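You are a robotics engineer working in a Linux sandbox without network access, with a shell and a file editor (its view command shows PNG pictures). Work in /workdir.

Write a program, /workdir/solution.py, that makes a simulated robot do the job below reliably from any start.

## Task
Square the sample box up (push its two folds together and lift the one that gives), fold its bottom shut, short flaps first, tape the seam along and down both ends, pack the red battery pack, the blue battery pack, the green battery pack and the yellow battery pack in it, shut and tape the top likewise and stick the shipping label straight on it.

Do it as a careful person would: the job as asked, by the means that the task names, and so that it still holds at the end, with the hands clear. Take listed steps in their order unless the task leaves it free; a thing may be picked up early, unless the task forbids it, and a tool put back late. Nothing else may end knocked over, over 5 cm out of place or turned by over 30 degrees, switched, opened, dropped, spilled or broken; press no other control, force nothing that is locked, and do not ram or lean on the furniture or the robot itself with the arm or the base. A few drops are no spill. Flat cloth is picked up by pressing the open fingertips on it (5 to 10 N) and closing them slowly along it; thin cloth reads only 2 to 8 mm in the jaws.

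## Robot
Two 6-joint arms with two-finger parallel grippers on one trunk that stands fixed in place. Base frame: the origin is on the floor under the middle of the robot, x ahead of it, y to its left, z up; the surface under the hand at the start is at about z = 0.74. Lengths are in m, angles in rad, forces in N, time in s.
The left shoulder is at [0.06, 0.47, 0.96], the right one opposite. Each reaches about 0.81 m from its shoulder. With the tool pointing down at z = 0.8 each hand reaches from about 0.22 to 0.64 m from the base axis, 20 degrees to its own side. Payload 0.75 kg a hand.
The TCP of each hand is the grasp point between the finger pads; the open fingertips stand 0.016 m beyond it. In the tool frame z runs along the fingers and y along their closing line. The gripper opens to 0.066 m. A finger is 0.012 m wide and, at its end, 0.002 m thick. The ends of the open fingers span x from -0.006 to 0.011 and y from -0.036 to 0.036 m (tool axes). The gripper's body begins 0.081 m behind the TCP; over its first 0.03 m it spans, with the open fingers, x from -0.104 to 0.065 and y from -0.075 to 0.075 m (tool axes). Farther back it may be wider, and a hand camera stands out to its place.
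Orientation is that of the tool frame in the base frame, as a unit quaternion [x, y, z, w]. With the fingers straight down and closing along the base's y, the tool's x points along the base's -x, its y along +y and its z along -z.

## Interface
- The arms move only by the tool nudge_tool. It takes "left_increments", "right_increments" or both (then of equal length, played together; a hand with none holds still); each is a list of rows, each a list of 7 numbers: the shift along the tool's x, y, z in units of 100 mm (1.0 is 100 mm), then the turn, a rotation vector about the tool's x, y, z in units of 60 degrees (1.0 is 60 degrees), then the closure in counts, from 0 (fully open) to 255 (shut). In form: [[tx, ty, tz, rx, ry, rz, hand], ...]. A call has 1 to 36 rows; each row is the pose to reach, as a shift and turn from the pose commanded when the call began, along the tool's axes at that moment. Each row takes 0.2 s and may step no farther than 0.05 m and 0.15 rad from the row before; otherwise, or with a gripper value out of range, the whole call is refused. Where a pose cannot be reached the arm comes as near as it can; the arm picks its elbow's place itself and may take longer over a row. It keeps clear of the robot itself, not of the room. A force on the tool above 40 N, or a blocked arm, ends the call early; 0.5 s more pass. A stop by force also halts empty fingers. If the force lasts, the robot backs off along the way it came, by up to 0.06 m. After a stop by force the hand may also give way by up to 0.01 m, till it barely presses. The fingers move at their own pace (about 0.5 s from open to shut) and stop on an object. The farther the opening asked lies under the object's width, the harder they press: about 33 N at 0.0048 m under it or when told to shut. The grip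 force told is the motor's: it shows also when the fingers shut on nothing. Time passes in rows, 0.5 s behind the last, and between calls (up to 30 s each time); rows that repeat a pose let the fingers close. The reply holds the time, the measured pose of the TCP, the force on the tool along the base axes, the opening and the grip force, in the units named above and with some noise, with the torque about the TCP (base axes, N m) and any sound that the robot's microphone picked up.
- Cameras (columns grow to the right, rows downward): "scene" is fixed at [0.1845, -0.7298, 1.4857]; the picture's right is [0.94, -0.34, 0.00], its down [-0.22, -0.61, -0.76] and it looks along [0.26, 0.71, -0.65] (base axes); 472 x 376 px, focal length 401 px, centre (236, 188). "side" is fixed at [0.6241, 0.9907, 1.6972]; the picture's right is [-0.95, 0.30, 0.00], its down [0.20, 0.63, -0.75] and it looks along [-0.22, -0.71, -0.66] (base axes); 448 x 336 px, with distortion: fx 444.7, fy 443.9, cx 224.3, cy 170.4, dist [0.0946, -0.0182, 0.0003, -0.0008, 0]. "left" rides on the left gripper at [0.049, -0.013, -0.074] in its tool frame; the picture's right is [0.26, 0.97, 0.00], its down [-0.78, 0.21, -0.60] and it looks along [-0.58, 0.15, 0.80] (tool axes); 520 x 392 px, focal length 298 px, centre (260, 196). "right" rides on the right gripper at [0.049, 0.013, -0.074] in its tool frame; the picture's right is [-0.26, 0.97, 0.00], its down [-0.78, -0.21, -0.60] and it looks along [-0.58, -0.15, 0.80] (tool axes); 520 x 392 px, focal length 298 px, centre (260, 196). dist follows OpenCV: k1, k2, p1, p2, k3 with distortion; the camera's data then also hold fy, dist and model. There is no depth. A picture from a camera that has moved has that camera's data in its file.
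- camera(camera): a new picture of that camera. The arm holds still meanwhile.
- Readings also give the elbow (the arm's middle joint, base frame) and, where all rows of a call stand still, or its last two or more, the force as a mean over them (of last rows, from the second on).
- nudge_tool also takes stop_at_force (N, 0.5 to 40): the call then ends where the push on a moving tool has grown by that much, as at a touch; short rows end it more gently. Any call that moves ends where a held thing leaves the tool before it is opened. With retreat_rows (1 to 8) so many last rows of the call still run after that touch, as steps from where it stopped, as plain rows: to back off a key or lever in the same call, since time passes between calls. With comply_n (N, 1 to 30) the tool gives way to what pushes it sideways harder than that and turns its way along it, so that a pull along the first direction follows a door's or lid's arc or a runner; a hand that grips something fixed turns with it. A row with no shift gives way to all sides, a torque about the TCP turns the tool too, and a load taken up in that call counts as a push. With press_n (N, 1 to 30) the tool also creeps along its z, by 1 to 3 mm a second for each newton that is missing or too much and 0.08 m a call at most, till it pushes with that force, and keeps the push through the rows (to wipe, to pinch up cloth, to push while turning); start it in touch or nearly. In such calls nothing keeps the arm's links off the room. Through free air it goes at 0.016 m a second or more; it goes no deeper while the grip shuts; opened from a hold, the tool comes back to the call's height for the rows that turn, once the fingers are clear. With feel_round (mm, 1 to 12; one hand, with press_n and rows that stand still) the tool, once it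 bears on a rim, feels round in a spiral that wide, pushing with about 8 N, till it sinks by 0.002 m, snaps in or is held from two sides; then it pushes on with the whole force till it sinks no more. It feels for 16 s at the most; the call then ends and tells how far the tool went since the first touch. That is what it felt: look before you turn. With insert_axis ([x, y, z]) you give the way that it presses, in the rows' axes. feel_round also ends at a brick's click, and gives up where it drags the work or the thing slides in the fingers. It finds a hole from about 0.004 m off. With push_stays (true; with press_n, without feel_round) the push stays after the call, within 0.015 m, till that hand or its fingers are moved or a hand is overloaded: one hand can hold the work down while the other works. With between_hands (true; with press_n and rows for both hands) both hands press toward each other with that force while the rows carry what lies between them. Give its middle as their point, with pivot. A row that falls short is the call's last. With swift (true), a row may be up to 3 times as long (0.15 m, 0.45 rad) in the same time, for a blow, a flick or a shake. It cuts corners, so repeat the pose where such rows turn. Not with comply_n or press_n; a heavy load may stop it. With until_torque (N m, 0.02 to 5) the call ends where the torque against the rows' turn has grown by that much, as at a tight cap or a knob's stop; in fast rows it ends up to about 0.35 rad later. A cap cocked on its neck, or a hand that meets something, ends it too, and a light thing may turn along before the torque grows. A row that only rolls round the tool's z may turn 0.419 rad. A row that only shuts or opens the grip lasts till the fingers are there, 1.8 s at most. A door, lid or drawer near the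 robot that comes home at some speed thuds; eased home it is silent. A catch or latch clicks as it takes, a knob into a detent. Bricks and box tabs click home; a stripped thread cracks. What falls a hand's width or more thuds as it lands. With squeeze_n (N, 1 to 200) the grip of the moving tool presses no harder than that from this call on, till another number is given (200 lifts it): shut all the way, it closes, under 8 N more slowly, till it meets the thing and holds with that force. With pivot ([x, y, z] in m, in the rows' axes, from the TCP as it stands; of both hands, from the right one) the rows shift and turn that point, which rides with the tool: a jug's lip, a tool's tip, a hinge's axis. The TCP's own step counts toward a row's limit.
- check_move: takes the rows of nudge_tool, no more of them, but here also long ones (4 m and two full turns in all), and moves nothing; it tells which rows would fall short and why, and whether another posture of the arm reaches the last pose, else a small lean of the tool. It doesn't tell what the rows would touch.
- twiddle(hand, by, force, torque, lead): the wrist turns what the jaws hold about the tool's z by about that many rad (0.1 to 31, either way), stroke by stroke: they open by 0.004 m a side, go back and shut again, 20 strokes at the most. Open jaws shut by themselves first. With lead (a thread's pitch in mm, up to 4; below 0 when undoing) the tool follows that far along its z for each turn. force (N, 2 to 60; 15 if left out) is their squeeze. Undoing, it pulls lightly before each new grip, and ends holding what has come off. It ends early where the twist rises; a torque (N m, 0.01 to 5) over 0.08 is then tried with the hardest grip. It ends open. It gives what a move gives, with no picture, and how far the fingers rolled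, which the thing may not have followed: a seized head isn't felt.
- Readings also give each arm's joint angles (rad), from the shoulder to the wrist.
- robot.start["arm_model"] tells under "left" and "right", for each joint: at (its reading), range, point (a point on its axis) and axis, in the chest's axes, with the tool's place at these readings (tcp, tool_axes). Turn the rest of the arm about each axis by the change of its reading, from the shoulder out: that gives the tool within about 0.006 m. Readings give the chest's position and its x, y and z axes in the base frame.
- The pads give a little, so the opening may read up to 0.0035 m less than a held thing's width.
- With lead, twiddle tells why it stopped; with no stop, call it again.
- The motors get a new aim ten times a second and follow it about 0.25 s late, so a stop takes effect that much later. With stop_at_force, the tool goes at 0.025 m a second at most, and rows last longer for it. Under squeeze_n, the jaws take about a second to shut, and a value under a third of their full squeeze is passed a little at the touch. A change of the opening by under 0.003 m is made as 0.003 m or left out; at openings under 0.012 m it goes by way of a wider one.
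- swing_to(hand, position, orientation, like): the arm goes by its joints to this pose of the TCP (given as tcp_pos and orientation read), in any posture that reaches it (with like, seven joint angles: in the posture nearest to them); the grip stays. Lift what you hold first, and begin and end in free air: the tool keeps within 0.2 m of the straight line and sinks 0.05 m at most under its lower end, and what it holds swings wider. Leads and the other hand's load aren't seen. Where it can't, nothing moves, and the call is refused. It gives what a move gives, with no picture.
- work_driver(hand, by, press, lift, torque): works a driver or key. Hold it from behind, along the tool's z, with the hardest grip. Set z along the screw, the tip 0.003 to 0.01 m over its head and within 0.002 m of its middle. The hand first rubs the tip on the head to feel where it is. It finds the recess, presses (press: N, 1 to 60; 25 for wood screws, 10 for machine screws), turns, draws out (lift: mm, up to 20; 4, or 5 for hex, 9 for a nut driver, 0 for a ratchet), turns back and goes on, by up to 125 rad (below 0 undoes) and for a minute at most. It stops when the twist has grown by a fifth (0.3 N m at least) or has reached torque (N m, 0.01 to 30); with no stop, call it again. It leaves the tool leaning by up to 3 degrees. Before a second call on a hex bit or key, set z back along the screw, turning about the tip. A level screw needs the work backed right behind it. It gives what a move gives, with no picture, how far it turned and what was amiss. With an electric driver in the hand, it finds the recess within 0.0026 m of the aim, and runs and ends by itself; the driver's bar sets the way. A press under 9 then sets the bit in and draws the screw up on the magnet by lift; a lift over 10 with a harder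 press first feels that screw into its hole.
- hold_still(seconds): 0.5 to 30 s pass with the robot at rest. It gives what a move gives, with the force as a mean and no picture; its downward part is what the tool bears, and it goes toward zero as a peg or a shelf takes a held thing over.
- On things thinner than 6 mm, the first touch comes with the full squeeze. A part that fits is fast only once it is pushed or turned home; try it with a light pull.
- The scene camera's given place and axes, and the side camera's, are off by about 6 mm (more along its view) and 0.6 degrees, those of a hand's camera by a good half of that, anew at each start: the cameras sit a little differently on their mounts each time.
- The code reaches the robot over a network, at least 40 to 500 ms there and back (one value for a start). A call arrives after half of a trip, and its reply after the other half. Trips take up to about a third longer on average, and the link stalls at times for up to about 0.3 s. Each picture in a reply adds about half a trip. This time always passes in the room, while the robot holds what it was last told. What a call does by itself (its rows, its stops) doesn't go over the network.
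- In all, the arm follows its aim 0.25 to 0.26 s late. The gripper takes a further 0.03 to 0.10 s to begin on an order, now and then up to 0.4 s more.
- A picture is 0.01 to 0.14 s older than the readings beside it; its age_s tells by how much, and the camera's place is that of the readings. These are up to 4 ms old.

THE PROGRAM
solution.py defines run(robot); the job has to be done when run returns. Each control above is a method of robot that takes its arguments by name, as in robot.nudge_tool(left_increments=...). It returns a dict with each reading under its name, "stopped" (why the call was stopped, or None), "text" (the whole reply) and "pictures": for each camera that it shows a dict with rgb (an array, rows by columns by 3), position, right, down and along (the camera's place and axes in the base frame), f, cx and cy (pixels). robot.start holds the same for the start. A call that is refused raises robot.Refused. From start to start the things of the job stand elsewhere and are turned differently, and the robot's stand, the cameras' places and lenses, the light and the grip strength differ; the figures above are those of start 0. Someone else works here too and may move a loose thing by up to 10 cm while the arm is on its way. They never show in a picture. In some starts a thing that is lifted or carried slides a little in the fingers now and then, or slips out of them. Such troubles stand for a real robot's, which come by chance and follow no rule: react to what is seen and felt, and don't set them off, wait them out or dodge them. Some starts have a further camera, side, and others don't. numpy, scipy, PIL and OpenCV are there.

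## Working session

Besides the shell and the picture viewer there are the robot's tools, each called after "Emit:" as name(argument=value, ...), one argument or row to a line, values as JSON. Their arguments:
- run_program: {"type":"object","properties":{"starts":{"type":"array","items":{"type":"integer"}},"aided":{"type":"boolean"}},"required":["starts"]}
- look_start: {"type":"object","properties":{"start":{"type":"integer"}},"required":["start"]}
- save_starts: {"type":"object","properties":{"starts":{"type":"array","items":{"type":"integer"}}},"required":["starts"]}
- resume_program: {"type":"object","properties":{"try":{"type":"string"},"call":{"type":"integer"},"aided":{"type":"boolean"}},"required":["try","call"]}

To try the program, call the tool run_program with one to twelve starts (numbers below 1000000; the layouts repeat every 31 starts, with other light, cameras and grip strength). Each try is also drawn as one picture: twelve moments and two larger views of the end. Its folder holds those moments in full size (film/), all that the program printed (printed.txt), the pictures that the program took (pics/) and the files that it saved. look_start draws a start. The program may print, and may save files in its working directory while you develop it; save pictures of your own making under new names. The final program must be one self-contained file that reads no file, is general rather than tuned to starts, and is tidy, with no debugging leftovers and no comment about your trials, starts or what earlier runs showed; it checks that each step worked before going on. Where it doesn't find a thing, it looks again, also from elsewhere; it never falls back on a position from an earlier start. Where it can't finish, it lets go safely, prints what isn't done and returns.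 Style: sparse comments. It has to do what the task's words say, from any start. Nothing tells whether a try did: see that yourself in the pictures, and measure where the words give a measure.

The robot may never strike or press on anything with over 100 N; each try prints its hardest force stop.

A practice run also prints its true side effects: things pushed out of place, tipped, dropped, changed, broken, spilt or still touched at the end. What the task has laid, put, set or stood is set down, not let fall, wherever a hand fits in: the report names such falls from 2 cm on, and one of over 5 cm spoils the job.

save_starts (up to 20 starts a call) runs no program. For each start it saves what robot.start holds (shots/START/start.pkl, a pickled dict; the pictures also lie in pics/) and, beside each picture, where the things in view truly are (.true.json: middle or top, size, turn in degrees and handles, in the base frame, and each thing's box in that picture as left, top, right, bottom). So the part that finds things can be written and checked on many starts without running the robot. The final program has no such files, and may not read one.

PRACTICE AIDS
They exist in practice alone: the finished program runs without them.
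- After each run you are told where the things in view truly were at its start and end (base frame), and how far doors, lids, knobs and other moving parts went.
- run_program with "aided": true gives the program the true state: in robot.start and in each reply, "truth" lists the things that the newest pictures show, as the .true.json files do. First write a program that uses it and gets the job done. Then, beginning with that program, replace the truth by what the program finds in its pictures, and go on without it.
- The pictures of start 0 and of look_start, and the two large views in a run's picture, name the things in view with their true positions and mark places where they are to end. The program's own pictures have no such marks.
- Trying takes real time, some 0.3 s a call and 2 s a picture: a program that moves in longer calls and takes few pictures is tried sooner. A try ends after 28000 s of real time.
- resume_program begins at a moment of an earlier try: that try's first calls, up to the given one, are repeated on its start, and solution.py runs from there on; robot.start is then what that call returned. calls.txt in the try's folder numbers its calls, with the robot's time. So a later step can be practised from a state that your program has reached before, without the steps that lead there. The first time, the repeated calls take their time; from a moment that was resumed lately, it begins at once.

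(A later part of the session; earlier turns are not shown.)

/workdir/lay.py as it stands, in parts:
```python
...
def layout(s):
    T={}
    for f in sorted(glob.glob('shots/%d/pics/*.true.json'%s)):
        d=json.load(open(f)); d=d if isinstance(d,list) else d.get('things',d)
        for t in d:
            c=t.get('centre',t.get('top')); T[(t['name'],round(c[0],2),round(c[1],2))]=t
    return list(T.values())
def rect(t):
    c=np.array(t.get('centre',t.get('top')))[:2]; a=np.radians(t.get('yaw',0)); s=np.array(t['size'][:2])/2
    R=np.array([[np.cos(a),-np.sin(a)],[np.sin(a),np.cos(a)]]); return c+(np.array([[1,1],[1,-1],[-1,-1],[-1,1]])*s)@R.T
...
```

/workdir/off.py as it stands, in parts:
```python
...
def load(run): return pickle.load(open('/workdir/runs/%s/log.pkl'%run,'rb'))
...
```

```bash
cd /workdir; cat src/tape2.py src/tape3.py src/e31.py src/e32.py src/e33.py src/e34.py src/e35.py; cat src/dev.py; cat off.py t21.py t23.py
```

```text
def gungrip(arm,G):
    c=[]
    for t in (27,23,31,20,34):
        for dy in (0,2,-2,4,-4):
            for ro in (0,2.5,-2.5):
                L=tip([-0.03,-0.017,0.0065],tilt(X,t),-Y,(0.003,0,0.016)); p=apply(L,[0,0,0]); M=pose(p,turn(Z,rad(dy))@turn(X,rad(ro)))@pose(-p)
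                for q in arm.solutions(inv(arm.mount)@G@M@L):
                    q=q-arm.offsets
                    if q[3]+q[5]<-2 : c.append((min(arm.margin(q),0.3)+min(abs(q[4]),0.12)-0.008*abs(t-27)-0.015*abs(dy)-0.03*abs(ro),t,dy,ro,q,L))
    e=max(c,key=lambda e:e[0]); print('grip',e[:5]); return e[4],L if 0 else e[5]
def takegun2(g):
    h='right'; arm=g.arm[h]; G=gunpose(g); q,L=gungrip(arm,G); H=inv(L); back=-g.arm[h].tool(q)[:3,2]
    g.sweep({h:arm.moved(q,back*0.06+Z*0.08)},{h:60}); g.sweep({h:arm.moved(q,back*0.045)}); g.settle(h); state(g,'pre',[h]); print(g.q[h],g.goal[h]); snap(g,h,tag='pre')
    g.sweep({h:q},step=0.008); g.settle(h); g.jaws(h,255); state(g,'gun',[h]); print(g.q[h]); snap(g,h,tag='gripped')
    arm.centre=apply(H,[0.02,0,0.025]); arm.load=4.0
    g.sweep({h:arm.moved(q,Z*0.04)},step=0.008); g.sweep({h:arm.moved(q,Z*0.16)},step=0.015); snap(g,h,'side',tag='lifted'); print(g.q[h],g.goal[h])
    return H,q
def branch(arm,T,sign=-1):
    return next(q-arm.offsets for q in arm.solutions(inv(arm.mount)@T) if q[4]*sign>0)
def tapepass2(g,H,top,a,F=6,FW=5,end=0.045):
    h='right'; b=np.cross(Z,a); W=0.1136; r=0.012
    P=lambda d,z,psi,fa=0,fz=0: (gunat(top,a,d,z,psi)@inv(H),a*fa+Z*fz)
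    def rep(tag):
        p=apply(g.now[h]@H,ROLLER)-top; p=np.array([p@a,p@b,p[2]]); print(' ',g.robot.n,tag,(p*1000).round(1),g.force(h),g.width[h],g.q[h][3:].round(2)); return p
    g.follow({h:P(W+r+0.008,0.03,82)}); g.settle(h,near=0.002); g.follow({h:P(W+r+0.007,-0.036,82)},step=0.008); g.settle(h); snap(g,'side',tag='far')
    g.follow({h:[P(W+r,-0.036,82),P(W+r,-0.036,82,-FW)]},step=0.004,rest=2); rep('press'); g.steer(h,a)
    g.follow({h:P(W+r,-0.022,82,-FW,1)},step=0.003); rep('up'); g.steer(h,a)
    g.follow({h:P(W+r,-0.008,82,-FW,1)},step=0.003); rep('up'); g.steer(h,a)
    g.follow({h:[P(W+r,-0.006,82),P(W+r,r+0.002,82)]},step=0.004); g.settle(h,tries=2,near=0.002); rep('free')
    g.follow({h:P(W-0.005,r+0.003,82)},step=0.004); g.settle(h,tries=2,near=0.002); rep('free')
    g.follow({h:[P(W-0.005,r,82),P(W-0.005,r,82,0,-F)]},step=0.004,rest=1); rep('over'); g.steer(h,Z)
    for d in (0.085,0.055):
        g.follow({h:P(d,r,82,-1,-F)},step=0.005); rep('top'); g.steer(h,Z)
    S=g.aim('left'); g.follow({'left':[up(S,0.005),shift(S,Z*0.04-a*0.02)]},step=0.01)
    g.sweep({'left':best(g,'left',[beside(top,a,-0.01,0.04,0.09),beside(top,a,-0.01,0.04,0.09)@FLIP])})
    R=g.aim('left')[:3,:3]; Lp=lambda z: tip(top+b*0.056+Z*z,R[:,2],R[:,1],(0.003,0,0.016))
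    g.follow({'left':Lp(0.02)}); g.settle('left',tries=1,near=0.002); g.follow({'left':[Lp(0.002),(Lp(0.002),-12*Z)]},step=0.006); state(g,'beside',['left']); snap(g,'side',tag='beside')
    for d,psi in ((0.04,55),(0.01,30),(-0.03,30),(-0.07,32),(-0.108,40)):
        g.follow({h:P(d,r,psi,-1,-F)},step=0.006,swing=0.06); rep('top'); g.steer(h,Z)
    g.follow({h:[P(-0.110,r,41),P(-W-r-0.003,r,41),P(-W-r-0.003,-0.008,41)]},step=0.004); g.settle(h,near=0.002); rep('free')
    g.follow({h:[P(-W-r,-0.008,41),P(-W-r,-0.008,41,FW)]},step=0.004,rest=1); rep('press'); g.steer(h,a)
    for z in (-0.026,-end):
        g.follow({h:P(-W-r,z,41,FW,-1)},step=0.004); rep('down'); g.steer(h,a)
    snap(g,'side','scene',tag='down')
    g.follow({h:[P(-W-r,-end,41),P(-W-r-0.008,-end+0.004,41),P(-W-r-0.012,0.085,41)]},step=0.01); rep('away')
    return P,rep
def gungrip(arm,G):
    c=[]
    for t in (27,23,31,20,34):
        for dy in (0,2,-2,4,-4):
            for ro in (0,2.5,-2.5):
                L=tip([-0.03,-0.017,0.0065],tilt(X,t),-Y,(0.003,0,0.016)); p=apply(L,[0,0,0]); M=pose(p,turn(Z,rad(dy))@turn(X,rad(ro)))@pose(-p)
                for q in arm.solutions(inv(arm.mount)@G@M@L):
                    q=q-arm.offsets
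                    if q[3]+q[5]<-2 : c.append((min(arm.margin(q),0.3)+min(abs(q[4]),0.12)-0.008*abs(t-27)-0.015*abs(dy)-0.03*abs(ro),t,dy,ro,q,L))
    e=max(c,key=lambda e:e[0]); print('grip',e[:5]); return e[4],L if 0 else e[5]
def takegun2(g):
    h='right'; arm=g.arm[h]; G=gunpose(g); q,L=gungrip(arm,G); H=inv(L); back=-g.arm[h].tool(q)[:3,2]
    g.sweep({h:arm.moved(q,back*0.06+Z*0.08)},{h:60}); g.sweep({h:arm.moved(q,back*0.045)}); g.settle(h); state(g,'pre',[h]); print(g.q[h],g.goal[h]); snap(g,h,tag='pre')
    g.sweep({h:q},step=0.008); g.settle(h); g.jaws(h,255); state(g,'gun',[h]); print(g.q[h]); snap(g,h,tag='gripped')
    arm.centre=apply(H,[0.02,0,0.025]); arm.load=4.0
    g.sweep({h:arm.moved(q,Z*0.04)},step=0.008); g.sweep({h:arm.moved(q,Z*0.16)},step=0.015); snap(g,h,'side',tag='lifted'); print(g.q[h],g.goal[h])
    return H,q
def branch(arm,T,sign=-1):
    return next(q-arm.offsets for q in arm.solutions(inv(arm.mount)@T) if q[4]*sign>0)
def tapepass2(g,H,top,a,F=6,FW=6,end=0.045):
    h='right'; b=np.cross(Z,a); W=0.1136; r=0.012
    P=lambda d,z,psi,fa=0,fz=0: (gunat(top,a,d,z,psi)@inv(H),a*fa+Z*fz)
    def rep(tag):
        p=apply(g.now[h]@H,ROLLER)-top; p=np.array([p@a,p@b,p[2]]); print(' ',g.robot.n,tag,(p*1000).round(1),g.force(h),g.width[h],g.q[h][3:].round(2)); return p
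    g.follow({h:P(W+r+0.008,0.03,82)}); g.settle(h,near=0.002); g.follow({h:P(W+r+0.007,-0.036,82)},step=0.008); g.settle(h); snap(g,'side',tag='far')
    g.follow({h:[P(W+r,-0.036,82),P(W+r,-0.036,82,-FW)]},step=0.004,rest=2); rep('press'); g.steer(h,a)
    g.follow({h:P(W+r,-0.022,82,-FW,1)},step=0.003); rep('up'); g.steer(h,a)
    g.follow({h:P(W+r,-0.008,82,-FW,1)},step=0.003); rep('up'); g.steer(h,a)
    g.follow({h:[P(W+r,-0.006,82),P(W+r,r+0.002,82)]},step=0.004); g.settle(h,tries=2,near=0.002); rep('free')
    g.follow({h:P(W-0.005,r+0.003,82)},step=0.004); g.settle(h,tries=2,near=0.002); rep('free')
    g.follow({h:[P(W-0.005,r,82),P(W-0.005,r,82,0,-F)]},step=0.004,rest=1); rep('over'); g.steer(h,Z)
    for d in (0.085,0.055):
        g.follow({h:P(d,r,82,-1,-F)},step=0.005); rep('top'); g.steer(h,Z)
    S=g.aim('left'); g.follow({'left':[up(S,0.005),shift(S,Z*0.04-a*0.02)]},step=0.01)
    g.sweep({'left':best(g,'left',[beside(top,a,-0.01,0.04,0.09),beside(top,a,-0.01,0.04,0.09)@FLIP])})
    R=g.aim('left')[:3,:3]; Lp=lambda z: tip(top+b*0.056+Z*z,R[:,2],R[:,1],(0.003,0,0.016))
    g.follow({'left':Lp(0.02)}); g.settle('left',tries=1,near=0.002); g.follow({'left':[Lp(0.002),(Lp(0.002),-12*Z)]},step=0.006); state(g,'beside',['left']); snap(g,'side',tag='beside')
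    for d,psi in ((0.04,55),(0.01,30),(-0.03,30),(-0.07,32),(-0.108,35)):
        g.follow({h:P(d,r,psi,-1,-F)},step=0.006,swing=0.06); rep('top'); g.steer(h,Z)
    g.follow({h:[P(-0.110,r,35),P(-W-r-0.003,r,35),P(-W-r-0.003,-0.008,35)]},step=0.004); g.settle(h,near=0.002); rep('free')
    g.follow({h:[P(-W-r,-0.008,35),P(-W-r,-0.008,35,FW)]},step=0.004,rest=1); rep('press'); g.steer(h,a)
    for z in (-0.026,-end):
        g.follow({h:P(-W-r,z,35,FW,-1)},step=0.004); rep('down'); g.steer(h,a)
    snap(g,'side','scene',tag='down')
    g.follow({h:[P(-W-r,-end,35),P(-W-r-0.008,-end+0.004,35),P(-W-r-0.012,0.085,35)]},step=0.01); rep('away')
    return P,rep
def main(robot):
    g=resume(robot,'037_start0',465); snap(g,'side','scene',tag='a'); B=boxframe(g); a=level(B); a=a if a[0]>0 else -a
    fold_long2(g,np.r_[B[:2,3],B[2,3]+0.0455],a,-41); g.sweep({'left':best(g,'left',[tip([0.33,0.25,1.0],-Z,Y)]),'right':best(g,'right',[tip([0.33,-0.55,0.9],-Z,Y)])},{'left':0,'right':0}); snap(g,'side','scene',tag='c'); B=boxframe(g)
    a=level(B); a=a if a[0]>0 else -a; b=np.cross(Z,a); top=np.r_[B[:2,3],B[2,3]+0.0473]; h='right'; arm=g.arm[h]
    H,q=takegun2(g); P=lambda d,z,psi: gunat(top,a,d,z,psi)@inv(H)
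    g.sweep({h:branch(arm,shift(P(0.14,0.09,55),-b*0.2))}); snap(g,'side','right',tag='up'); print(g.q[h],g.goal[h]); H=inhand(g,H)
    look(g,'left',[0.42,0.05,1.05],[0.45,-0.21,0.98],'show')
    S=lambda z: straddle(top,a,-0.015,z,40,0)
    g.sweep({'left':best(g,'left',[S(0.07)])},{'left':0}); g.settle('left',near=0.002); g.arm['left'].point=np.array([-0.003,0,0.016])
    g.follow({'left':[S(0.045),(S(0.015),-6*Z)]},step=0.008); g.steer('left',Z)
    g.follow({'left':[(S(0.0),-10*Z),(S(0.0),-15*Z)]},step=0.006); state(g,'held',['left']); snap(g,'side',tag='held')
    pickle.dump((H,top,a,q),open('tape.pkl','wb')); g.arm[h].point=apply(H,ROLLER)
    g.follow({h:P(0.14,0.07,80)})
    P,rep=tapepass2(g,H,top,a); snap(g,'side',tag='end'); inhand(g,H)
def main(robot):
    g=resume(robot,'038_start0',544); h='right'; arm=g.arm[h]; H,top,a,q=pickle.load(open('/workdir/runs/038_start0/tape.pkl','rb')); b=np.cross(Z,a)
    arm.centre=apply(H,[0.02,0,0.025]); arm.load=4.0; P=lambda d,z,psi: gunat(top,a,d,z,psi)@inv(H)
    g.follow({'left':[up(g.aim('left'),0.01),shift(g.aim('left'),[0,0.12,0.1])]})
    g.follow({h:[shift(P(-0.03,0.1,30),-b*0.1)]}); g.sweep({h:branch(arm,shift(P(0.14,0.09,55),-b*0.2))})
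    q=arm.moved(q,np.array([-0.003,0,0.002]))
    g.sweep({h:arm.moved(q,Z*0.16)}); g.sweep({h:arm.moved(q,Z*0.015)},step=0.015); g.settle(h); g.sweep({h:q},step=0.005); arm.load=0; arm.point=0.016*Z; state(g,'put',[h]); g.jaws(h,60); g.sweep({h:arm.moved(q,np.array([-0.02,0,0.06]))}); g.sweep({h:arm.moved(q,np.array([-0.04,0,0.2]))})
    look(g,'left',[0.14,0.03,0.96],[0.26,-0.02,0.80],'near'); look(g,'left',[0.36,0.1,1.06],[0.37,-0.01,0.83],'top'); look(g,'left',[0.58,0.13,0.95],[0.48,0,0.80],'far')
    look(g,'left',[0.5,0.2,1.0],[0.6,0.2,0.815],'label');  look(g,'left',[0.42,0.26,0.86],[0.56,0.2,0.815],'label2'); snap(g,'side','scene',tag='end')
def main(robot):
    g=resume(robot,'038_start0',501); h='right'; arm=g.arm[h]; H,top,a,q=pickle.load(open('/workdir/runs/038_start0/tape.pkl','rb')); b=np.cross(Z,a)
    arm.centre=apply(H,[0.02,0,0.025]); arm.load=4.0; P=lambda d,z,psi: gunat(top,a,d,z,psi)@inv(H); arm.point=apply(H,ROLLER); g.arm['left'].point=np.array([-0.003,0,0.016])
    g.follow({h:P(0.14,0.07,80)}); state(g,'there',[h])
    tapepass2(g,H,top,a); snap(g,'side',tag='end'); inhand(g,H)
    g.follow({'left':[up(g.aim('left'),0.01),shift(g.aim('left'),[0,0.12,0.1])]})
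    g.follow({h:[shift(P(-0.03,0.1,30),-b*0.1)]}); g.sweep({h:branch(arm,shift(P(0.14,0.09,55),-b*0.2))})
    q=arm.moved(q,np.array([-0.003,0,0.002]))
    g.sweep({h:arm.moved(q,Z*0.16)}); g.sweep({h:arm.moved(q,Z*0.015)},step=0.015); g.settle(h); g.sweep({h:q},step=0.005); arm.load=0; arm.point=0.016*Z; state(g,'put',[h]); g.jaws(h,60); g.sweep({h:arm.moved(q,np.array([-0.02,0,0.06]))}); g.sweep({h:arm.moved(q,np.array([-0.04,0,0.2]))})
    look(g,'left',[0.14,0.03,0.96],[0.26,-0.02,0.80],'near'); look(g,'left',[0.36,0.1,1.06],[0.37,-0.01,0.83],'top'); look(g,'left',[0.58,0.13,0.95],[0.48,0,0.80],'far')
    look(g,'left',[0.5,0.2,1.0],[0.6,0.2,0.815],'label');  look(g,'left',[0.42,0.26,0.86],[0.56,0.2,0.815],'label2'); snap(g,'side','scene',tag='end')
def lab(g): print('   label',[{k:v for k,v in t.items() if k not in('name','box')} for t in things(g,'shipping label')])
def main(robot):
    g=resume(robot,'040_start0',570); h='left'; arm=g.arm[h]; arm.point=0.016*Z
    u=dirof(5); e=np.array([0.607,0.198,0.815])-0.057*u
    T=tip(e+u*0.010,tilt(u,65),Z,(0.003,0,0.016)); Ts=[T,tip(e+u*0.010,tilt(u,65),-Z,(0.003,0,0.016))]
    q=best(g,h,[shift(t,-u*0.04+Z*0.06) for t in Ts]); print(q); g.sweep({h:q},{h:130}); T=min(Ts,key=lambda t:gap(t,g.aim(h))[1])
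    g.follow({h:shift(T,-u*0.03)}); g.settle(h); snap(g,h,tag='pre'); g.follow({h:T},step=0.008); g.settle(h); g.jaws(h,255); state(g,'pinch',[h]); snap(g,'side','scene',tag='pinch'); lab(g)
    for d,z in ((0.015,0.01),(0.04,0.03),(0.08,0.05),(0.12,0.09)):
        g.follow({h:shift(T,-u*d+Z*z)},step=0.008); state(g,'pull',[h]); snap(g,'side',tag='pull'); lab(g)
    snap(g,h,'scene',tag='held')
def lab(g): print('   label',[list(t.values())[1:6] for t in things(g,'shipping label')])
def main(robot):
    g=resume(robot,'041_start0',591); h='left'; arm=g.arm[h]; arm.point=0.016*Z
    H,top,a,q=pickle.load(open('/workdir/runs/038_start0/tape.pkl','rb')); b=np.cross(Z,a); sg=np.sign(g.aim(h)[2,1]); c=top+b*0.030; print(top,a,sg)
    P=lambda d,z,t=62: tip(c+a*d+Z*z,tilt(a,t),sg*Z,(0.003,0,0.016))
    g.follow({h:[up(g.aim(h),0.04),P(-0.031,0.11,65)]}); g.follow({h:P(-0.031,0.08,65)}); g.settle(h); print(g.q[h]); snap(g,'scene',tag='above'); lab(g)
    for d,z in ((-0.031,0.065),(-0.039,0.045),(-0.045,0.02),(-0.048,0.007)):
        g.follow({h:P(d,z,63)},step=0.005); state(g,'lay',[h]); snap(g,'side',tag='lay'); lab(g)
    r='right'; D=lambda d,z,y=0: tip(c+a*d+b*y+Z*z,tilt(b,15),a,(0.003,0,0.016))
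    g.sweep({r:best(g,r,[D(0.035,0.06),D(0.035,0.06)@FLIP])},{r:255}); R=g.aim(r)[:3,:3]; D=lambda d,z,y=0: tip(c+a*d+b*y+Z*z,R[:,2],R[:,1],(0.003,0,0.016))
    for d in (0.04,0.0):
        g.follow({r:[D(d,0.01),D(d,0),(D(d,0),-7*Z)]},step=0.008,rest=1); state(g,'press',[r]); snap(g,'side',tag='press'); lab(g)
        if d: g.follow({r:[D(d,0),D(d,0.01)]})
    g.jaws(h,215); snap(g,h,tag='open'); lab(g)
    for d,z in ((-0.06,0.007),(-0.08,0.012),(-0.11,0.04)):
        g.follow({h:P(d,z,63)},step=0.005); state(g,'out',[h]); snap(g,h,tag='out'); lab(g)
    g.follow({r:[D(0,0),D(0,0.01),D(0.03,0.1,-0.15)]}); snap(g,'side','scene',tag='end'); lab(g)
import pickle, time, traceback
np.set_printoptions(suppress=True, linewidth=200, precision=4)
LOG = []; STATE = {}
import copy
class Spy:
    def __init__(self, robot):
        self.r = robot; self.start = robot.start; self.Refused = robot.Refused; self.n = 0; self.truth = robot.start.get('truth'); self.rig=None
    def __getattr__(self, name):
        def call(**k):
            g=self.rig
            if g is not None and name=='camera': STATE[self.n]=copy.deepcopy((g.sent,g.goal,g.trim,g.lean,g.grip,g.push))
            r = getattr(self.r, name)(**k); self.n += 1
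            if r.get('truth'): self.truth = r['truth']
            g=self.rig
            LOG.append(dict(n=self.n, call=name, args=k, reply={a:b for a,b in r.items() if a!='text'}, **({} if g is None else dict(q={h:g.q[h].copy() for h in HANDS}, goal={h:g.goal[h].copy() for h in HANDS}, sent={h:g.sent[h].copy() for h in HANDS}))))
            if name!='camera':
                extra=[l for l in r['text'].split('\n') if not l.startswith(('time','left','right','chest','stops so far'))]
                if extra: print('   [%d]'%self.n, ' | '.join(extra)[:300])
            return r
        return call
def thing(spy, name):
    return next((t for t in spy.truth if t['name'] == name), None)
def angles(spy):
    return ' '.join('%s=%.0f' % (''.join(w[0] for w in t['name'].split()[2:]), t['now']) for t in sorted(spy.truth,key=lambda t:t['name']) if 'now' in t)
def brief(spy, name):
    t=thing(spy,name)
    return None if t is None else (t.get('centre',t.get('top')),t.get('yaw'),t.get('tilt'))
def state(g, tag, hands=HANDS):
    print('[%d] %s' % (g.robot.n, tag), *['%s p=%s e=%s/%.1f F=%s w=%.4f' % (h[0].upper(), g.now[h][:3,3].round(3), ((g.now[h][:3,3]-g.aim(h)[:3,3])*1000).round(1), np.degrees(gap(g.now[h],g.aim(h))[1]), g.force(h), g.width[h]) for h in hands])
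def snap(g, *cams, tag=''):
    for c in cams:
        r=g.robot.camera(camera=c)
        cv2.imwrite('s%03d_%s_%s.png'%(g.robot.n,tag,c), r['pictures'][c]['rgb'][...,::-1])
    print('[%d] %s'%(g.robot.n,tag), angles(g.robot), 'box',brief(g.robot,'sample box'),'gun',brief(g.robot,'red tape gun'))
def setup(robot, cal):
    spy=Spy(robot); g=Rig(spy); spy.rig=g
    for h,(o,B,E) in pickle.load(open('/workdir/cal_%s.pkl'%cal,'rb')).items():
        g.arm[h].offsets,g.arm[h].mount,g.arm[h].eye=o,B,E
    g.take(robot.start)
    return g
def mark(g,name):
    pickle.dump((g.sent,g.goal,g.trim,g.lean,g.grip,g.push),open('mark_%s.pkl'%name,'wb')); print('MARK',name,g.robot.n)
def restore(g,path,n):
    g.sent,g.goal,g.trim,g.lean,g.grip,g.push=pickle.load(open('/workdir/runs/'+path,'rb')); g.robot.n=n
def run(robot):
    try: main(robot)
    except Exception: traceback.print_exc()
    finally: pickle.dump(LOG, open('log.pkl', 'wb')); pickle.dump(STATE, open('state.pkl', 'wb'))
def tip(p, z, y, at=(0,0,0.016)):
    R=frame(z,y); return pose(np.array(p)-R@np.array(at),R)
def home(g):
    for h,p in (('left',[0.3,0.35,1.05]),('right',[0.3,-0.40,1.05])):
        g.swing(h,g.arm[h].reach(pose(p,frame(-Z,Y)),np.array([0,0,1.5,0,1.5,0])))
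def tilt(d,deg): return unit(d)*np.sin(rad(deg))-Z*np.cos(rad(deg))
def viewpose(g,h,eye,at,down):
    return pose(eye,frame(np.array(at,float)-eye,down))@inv(g.arm[h].eye)
def touch(g,h,d=0.02,limit=3.0):
    T=g.aim(h); f0=g.force(h)[2]
    for k in range(1,int(d/0.002)+1):
        g.follow({h:pose(T[:3,3]-Z*0.002*k,T[:3,:3])})
        if g.force(h)[2]-f0>limit: break
    state(g,'touched',[h])
def things(g,name): return [t for t in g.robot.truth if t['name']==name]
def dirof(deg): return np.array([np.cos(rad(deg)),np.sin(rad(deg)),0])
def natural(d): return d if d[1]>0 else -d
def boxpose(g):
    t=thing(g.robot,'sample box inside'); a=rad(t['yaw']); s=np.array([np.cos(a),np.sin(a),0]); u=np.cross(Z,s)
    c=np.array(t['top'])+0.04*u; c[2]=TABLE
    return c,s,u
def best(g,h,Ts):
    arm=g.arm[h]; c=[]
    for T in Ts:
        for q in arm.solutions(inv(arm.mount)@T):
            q=q-arm.offsets
            if arm.margin(q)>0.05: c.append((np.abs(q-g.goal[h])@[1,1,1,1.5,1,0.5]-2*min(arm.margin(q),0.5)+1.5*abs(q[3]),q))
    if not c: raise Trouble('no posture %s %s'%(h,Ts[0][:3,3]))
    return min(c,key=lambda e:e[0])[1]
FLIP=pose([0,0,0],turn(Z,np.pi))
def up(T,d): return pose(T[:3,3]+Z*d,T[:3,:3])
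def shift(T,v): return pose(T[:3,3]+v,T[:3,:3])
def resume(robot,run,n,cal=0):
    g=setup(robot,cal); L=pickle.load(open('/workdir/runs/%s/state.pkl'%run,'rb'))
    k=max(i for i in L if i<=n); g.sent,g.goal,g.trim,g.lean,g.grip,g.push=L[k]; g.robot.n=n
    return g
import pickle,sys,glob,time,os
for f in sorted(glob.glob('/workdir/p/[a-h]_*.py')): exec(compile(open(f).read(),f,'exec'))
np.set_printoptions(suppress=True,linewidth=200,precision=4)
def load(run): return pickle.load(open('/workdir/runs/%s/log.pkl'%run,'rb'))
def campose(p):
    u,_,vt=np.linalg.svd(np.column_stack([p['right'],p['down'],p['along']])); return pose(p['position'],u@vt)
def tcp(r,h): return pose(r[h+'_tcp_pos'],Rot.from_quat(r[h+'_orientation']).as_matrix())
def draw(view,pts,scale=1,col=(0,255,0),im=None):
    im=cv2.resize(view.rgb[...,::-1],None,fx=scale,fy=scale,interpolation=cv2.INTER_CUBIC) if im is None else im
    for u in (view.project(pts)+0.5)*scale-0.5:
        if np.abs(u).max()<5000: cv2.circle(im,tuple((u*16).astype(int)),10,col,-1,cv2.LINE_AA,4)
    return im
def grid(ims,cols,name='v/a.png'):
    h=max(i.shape[0] for i in ims); w=max(i.shape[1] for i in ims); ims=[np.pad(i,((0,h-i.shape[0]),(0,w-i.shape[1]),(0,0))) for i in ims]
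    ims+=[ims[0]*0]*(-len(ims)%cols); cv2.imwrite('/workdir/'+name,np.vstack([np.hstack(ims[i:i+cols]) for i in range(0,len(ims),cols)]))
def survey(run):
    st,L=load(run); arms={h:Arm(h) for h in HANDS}
    for h in HANDS: arms[h].eye=inv(tcp(st,h))@campose(st['pictures'][h])
    shots=[(e['args']['camera'],e['q'][e['args']['camera']],View(e['reply']['pictures'][e['args']['camera']],None)) for e in L if e['call']=='camera' and e['args']['camera'] in HANDS][:22]
    Q=[arms[h].nearest(arms[h].ik(campose(e['reply']['pictures'][h])@inv(arms[h].eye)),e['q'][h]) for e in L if e['call']=='camera' for h in [e['args']['camera']] if h in HANDS][:22]
    if os.environ.get('V'): print([np.abs(np.degrees(a-s[1])).max().round(2) for a,s in zip(Q,shots)],[e['reply']['pictures'][e['args']['camera']]['age_s'] for e in L if e['call']=='camera'][:8],L[4]['reply']['pictures'] if 0 else '')
    shots=[(h,q,v) for (h,_,v),q in zip(shots,Q)]
    T={}
    for e in L:
        if e['call']=='camera':
            for t in e['reply'].get('truth') or []: T[(t['name'],*np.round(t.get('centre',t.get('top')),2)[:2])]=t
    return arms,shots,list(T.values())
exec(open('off.py').read())
for run in sys.argv[1:]:
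    arms,shots,truth=survey(run); tb=[t for t in truth if t['name']=='sample box'][0]; a=rad(tb['yaw']); c=np.array(tb['centre'])+0.075*np.array([np.cos(a),np.sin(a),0])
    NOBOX=lambda G: outside((flat(c[0],c[1],a),[.185,.12,.1]),G)>0.025
    t=time.time(); err,x,level,cnt=calibrate(arms,shots); print(run,'%.1fs'%(time.time()-t),'err %.2f'%err,'level',(apply(level,[.42,0,.74])[2]-.74).round(4),np.degrees(rotvec(level[:3,:3])).round(2))
    pickle.dump((arms,shots,truth),open('runs/%s/cal.pkl'%run,'wb'))
exec(open('off.py').read())
ims=[]
for run in sys.argv[1:]:
    arms,shots,truth=pickle.load(open('runs/%s/cal.pkl'%run,'rb')); V=[v for *_,v in shots]; print(run); F=[]
    def rep(name,m,x,sc,tn,off=np.zeros(3),per=180):
        sp=m.spread.copy(); sp[3]=0.01; t0=time.time(); x2,sh=snap(V,m,x,sp,(8,5,3,2,2))
        p=np.r_[x2[:2],0]+turn(Z,x2[2])@off; t=min([t for t in truth if t['name']==tn],key=lambda t:np.linalg.norm(np.array(t['centre'][:2])-p[:2]))
        print('  %-6s score %.2f share %.2f moved'%(name,sc,sh),((x2-x)[:2]*1000).round(1),'err',((p[:2]-t['centre'][:2])*1000).round(1),'%.1f'%wrap(np.degrees(x2[2])-t['yaw'],per),'z %.1f'%(x2[3]*1000),np.degrees(x2[4:]).round(1)); F.append((m,x2))
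    for c in PACKS:
        m=Slab(c,PACK,0.02); x,sc=spot(V,m,rad(np.arange(0,180,6))); rep(c,m,np.r_[x,0],sc,'battery pack')
    x,sc=spot(V,LABEL,rad(np.arange(-48,49,6))); rep('label',LABEL,np.r_[x,0],sc,'shipping label',per=90)
    m=Gun(); x,sc=spot(V,m,rad(np.arange(-60,61,4))); rep('gun',m,np.r_[x,0],sc,'red tape gun')
    m=Carton(True,0); x,sc=spot(V,m,rad(np.arange(-150,-29,3)),step=0.005); m.spread[4:]=0.002; rep('box',m,np.r_[x,0,rad(88),0,0,0,0],sc,'sample box',np.array([-0.075,0,0]))
    for k in (6,16,21) if not ims else ():
        im=None
        for m,x in F:
            P=m.lines(x)[0]; im=draw(V[k],P[m.visible(x,P,V[k])&V[k].shows(P)],1,im=im)
        ims.append(im)
grid(ims,3)
```

View /workdir/v/a.png

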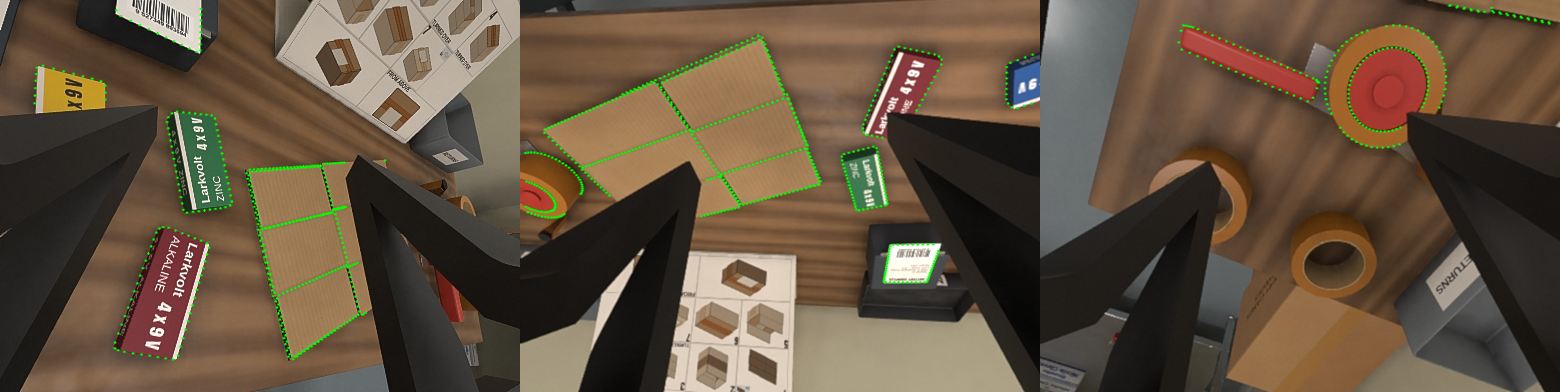

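```bash
cd /workdir; cat lay.py; ls runs | tail -20; cat tools.py; python3 - <<'E'
import json,glob
for s in range(31):
    T={}
    for f in glob.glob('shots/%d/pics/*.true.json'%s):
        d=json.load(open(f)); d=d if isinstance(d,list) else d.get('things',d)
        for t in d:
            c=t.get('centre',t.get('top'))
            T[(t['name'],round(c[0],2),round(c[1],2))]=t
    if s==0:
        for k,t in sorted(T.items()): print({a:b for a,b in t.items() if a!='box'})
E
```

```text
import json,glob,numpy as np,cv2
def layout(s):
    T={}
    for f in sorted(glob.glob('shots/%d/pics/*.true.json'%s)):
        d=json.load(open(f)); d=d if isinstance(d,list) else d.get('things',d)
        for t in d:
            c=t.get('centre',t.get('top')); T[(t['name'],round(c[0],2),round(c[1],2))]=t
    return list(T.values())
def rect(t):
    c=np.array(t.get('centre',t.get('top')))[:2]; a=np.radians(t.get('yaw',0)); s=np.array(t['size'][:2])/2
    R=np.array([[np.cos(a),-np.sin(a)],[np.sin(a),np.cos(a)]]); return c+(np.array([[1,1],[1,-1],[-1,-1],[-1,1]])*s)@R.T
if __name__=='__main__':
    im=np.full((560,1100,3),255,np.uint8); px=lambda p: np.c_[(0.55-p[:,1])*800,(0.85-p[:,0])*800].round().astype(np.int32)
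    col={'label feeder':(0,0,0),'shipping label':(255,0,255),'red tape gun':(0,0,255),'clipboard':(0,150,0),'battery pack':(255,160,100),'spare tape roll':(0,160,255)}
    names=set()
    for s in range(31):
        for t in layout(s):
            names.add(t['name'])
            if 'size' in t and not t['name'].startswith('sample box'): cv2.polylines(im,[px(rect(t))],True,col.get(t['name'],(170,170,170)),1)
            if t['name']=='label feeder' and t['centre'][1]<0.12: print(s,t['centre'],t['yaw'],end='; ')
    for x in np.arange(0.2,0.85,0.1): cv2.putText(im,'%.1f'%x,(0,int((0.85-x)*800)+4),0,0.4,(0,0,0))
    for y in np.arange(-0.8,0.55,0.1): cv2.putText(im,'%.1f'%y,(int((0.55-y)*800)-12,555),0,0.4,(0,0,0))
    for c,k in (((0.39,-0.11),(0,200,200)),((0.37,-0.015),(200,200,0))): cv2.polylines(im,[px(rect(dict(centre=c,yaw=14,size=(0.227,0.157))))],True,k,2)
    cv2.imwrite('v/a.png',im); print(sorted(n for n in names if not n.startswith('sample')))
027_start0
028_start0
029_start0
030_start0
031_start0
032_start0
033_start0
034_start0
035_start0
036_start0
037_start0
038_start0
039_start0
040_start0
041_start0
042_start0
043_start0
043_start11
043_start12
043_start23
import sys, cv2, numpy as np
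def montage(paths, out, cols=3, scale=1.0, labels=None):
    ims=[cv2.imread(p) if isinstance(p,str) else p for p in paths]
    ims=[cv2.resize(i,None,fx=scale,fy=scale,interpolation=cv2.INTER_CUBIC if scale>1 else cv2.INTER_AREA) for i in ims]
    h=max(i.shape[0] for i in ims); w=max(i.shape[1] for i in ims)
    rows=(len(ims)+cols-1)//cols
    M=np.zeros((rows*h,cols*w,3),np.uint8)
    for k,i in enumerate(ims):
        i=i.copy()
        l=labels[k] if labels else (paths[k].split('/')[-1] if isinstance(paths[k],str) else str(k))
        cv2.putText(i,l,(3,14),cv2.FONT_HERSHEY_SIMPLEX,0.45,(0,255,255),1)
        M[k//cols*h:k//cols*h+i.shape[0],k%cols*w:k%cols*w+i.shape[1]]=i
    cv2.imwrite(out,M)
if __name__=='__main__':
    montage(sys.argv[4:],sys.argv[1],int(sys.argv[2]),float(sys.argv[3]))
{'name': 'battery pack', 'centre': [0.301, 0.311, 0.75], 'size': [0.108, 0.051, 0.02], 'yaw': -67.0, 'tilt': 0, 'foot_top_z': [0.74, 0.76]}
{'name': 'battery pack', 'centre': [0.334, 0.134, 0.75], 'size': [0.108, 0.051, 0.02], 'yaw': 167.0, 'tilt': 0, 'foot_top_z': [0.74, 0.76]}
{'name': 'battery pack', 'centre': [0.46, 0.237, 0.75], 'size': [0.108, 0.051, 0.02], 'yaw': 10.0, 'tilt': 0, 'foot_top_z': [0.74, 0.76]}
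{'name': 'battery pack', 'centre': [0.473, 0.112, 0.75], 'size': [0.108, 0.051, 0.02], 'yaw': 18.0, 'tilt': 0, 'foot_top_z': [0.74, 0.76]}
{'name': 'clipboard', 'centre': [0.5, 0.375, 0.746], 'size': [0.16, 0.23, 0.013], 'yaw': -88.0, 'tilt': 0, 'foot_top_z': [0.74, 0.753]}
{'name': 'label feeder', 'centre': [0.633, 0.2, 0.777], 'size': [0.12, 0.118, 0.075], 'yaw': -85.0, 'tilt': 0, 'foot_top_z': [0.74, 0.815]}
{'name': 'sample box', 'centre': [0.406, -0.097, 0.742], 'size': [0.22, 0.091, 0.004], 'yaw': -71.0, 'tilt': 0, 'foot_top_z': [0.74, 0.743]}
{'name': 'sample box back bottom flap', 'centre': [0.375, -0.266, 0.751], 'handles': [[0.359, -0.31, 0.751]], 'moves': 'turns', 'axis': [0.32, -0.95, 0.0], 'pivot': [0.411, -0.254, 0.751], 'now': 0.0, 'shut_open': [90.0, 0.0]}
{'name': 'sample box back wall', 'centre': [0.454, -0.239, 0.751], 'moves': 'turns', 'axis': [-0.95, -0.32, 0.0], 'pivot': [0.49, -0.343, 0.749], 'now': 178.0, 'shut_open': [90.0, 0.0]}
{'name': 'sample box front bottom flap', 'centre': [0.327, -0.124, 0.742], 'handles': [[0.287, -0.1, 0.742]], 'moves': 'turns', 'axis': [-0.32, 0.95, 0.0], 'pivot': [0.363, -0.112, 0.742], 'now': 0.0, 'shut_open': [90.0, 0.0]}
{'name': 'sample box front top flap', 'centre': [0.485, -0.07, 0.742], 'handles': [[0.513, -0.06, 0.742]], 'moves': 'turns', 'axis': [0.32, -0.95, 0.0], 'pivot': [0.449, -0.082, 0.742], 'now': 0.0, 'shut_open': [90.0, 0.0]}
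{'name': 'sample box inside', 'top': [0.368, -0.11, 0.818], 'size': [0.208, 0.138], 'yaw': -71.0}
{'name': 'sample box left bottom flap', 'centre': [0.319, -0.09, 0.748], 'handles': [[0.299, -0.122, 0.749]], 'moves': 'turns', 'axis': [0.32, -0.95, 0.03], 'pivot': [0.355, -0.078, 0.748], 'now': 0.0, 'shut_open': [90.0, 0.0]}
{'name': 'sample box left top flap', 'centre': [0.47, -0.038, 0.748], 'handles': [[0.498, -0.029, 0.748]], 'moves': 'turns', 'axis': [-0.32, 0.95, -0.03], 'pivot': [0.434, -0.051, 0.748], 'now': 0.0, 'shut_open': [90.0, 0.0]}
{'name': 'sample box left wall', 'centre': [0.395, -0.064, 0.748], 'moves': 'turns', 'axis': [-0.95, -0.32, 0.0], 'pivot': [0.419, -0.135, 0.749], 'now': 2.0, 'shut_open': [90.0, 0.0]}
{'name': 'shipping label', 'centre': [0.607, 0.198, 0.815], 'size': [0.076, 0.114, 0.0], 'yaw': -85.0, 'tilt': 0, 'foot_top_z': [0.814, 0.816]}
```

```bash
cd /workdir; python3 lay.py; cp v/a.png v/lay.png; python3 - <<'E'
import cv2,numpy as np
exec(open('lay.py').read().split("if __name__")[0])
ims=[]
col={'label feeder':(0,0,0),'shipping label':(255,0,255),'red tape gun':(0,0,255),'clipboard':(0,150,0),'battery pack':(255,100,0),'spare tape roll':(0,160,255)}
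for s in range(31):
    im=np.full((150,320,3),255,np.uint8); px=lambda p: np.c_[(0.55-p[:,1])*230,(0.80-p[:,0])*230].round().astype(np.int32)
    for t in layout(s):
        if 'size' in t and not t['name'].startswith('sample box'): cv2.polylines(im,[px(rect(t))],True,col.get(t['name'],(170,170,170)),1)
        if t['name']=='sample box':
            a=np.radians(t['yaw']); c=np.array(t['centre'][:2])+0.075*np.array([np.cos(a),np.sin(a)])
            cv2.polylines(im,[px(rect(dict(centre=c,yaw=t['yaw'],size=(0.37,0.24))))],True,(0,120,160),1)
    cv2.polylines(im,[px(rect(dict(centre=(0.37,-0.015),yaw=2,size=(0.227,0.157))))],True,(200,200,0),1)
    cv2.putText(im,str(s),(2,146),0,0.5,(0,0,0)); im[:,-1]=0; im[-1]=0; ims.append(im)
ims+=[ims[0]*0]*4
cv2.imwrite('v/b.png',np.vstack([np.hstack(ims[i:i+5]) for i in range(0,35,5)]))
E
```

```text
10 [0.626, -0.048, 0.777] -77.0; 16 [0.616, 0.066, 0.777] -90.0; ['battery pack', 'clipboard', 'label feeder', 'shipping label']
```

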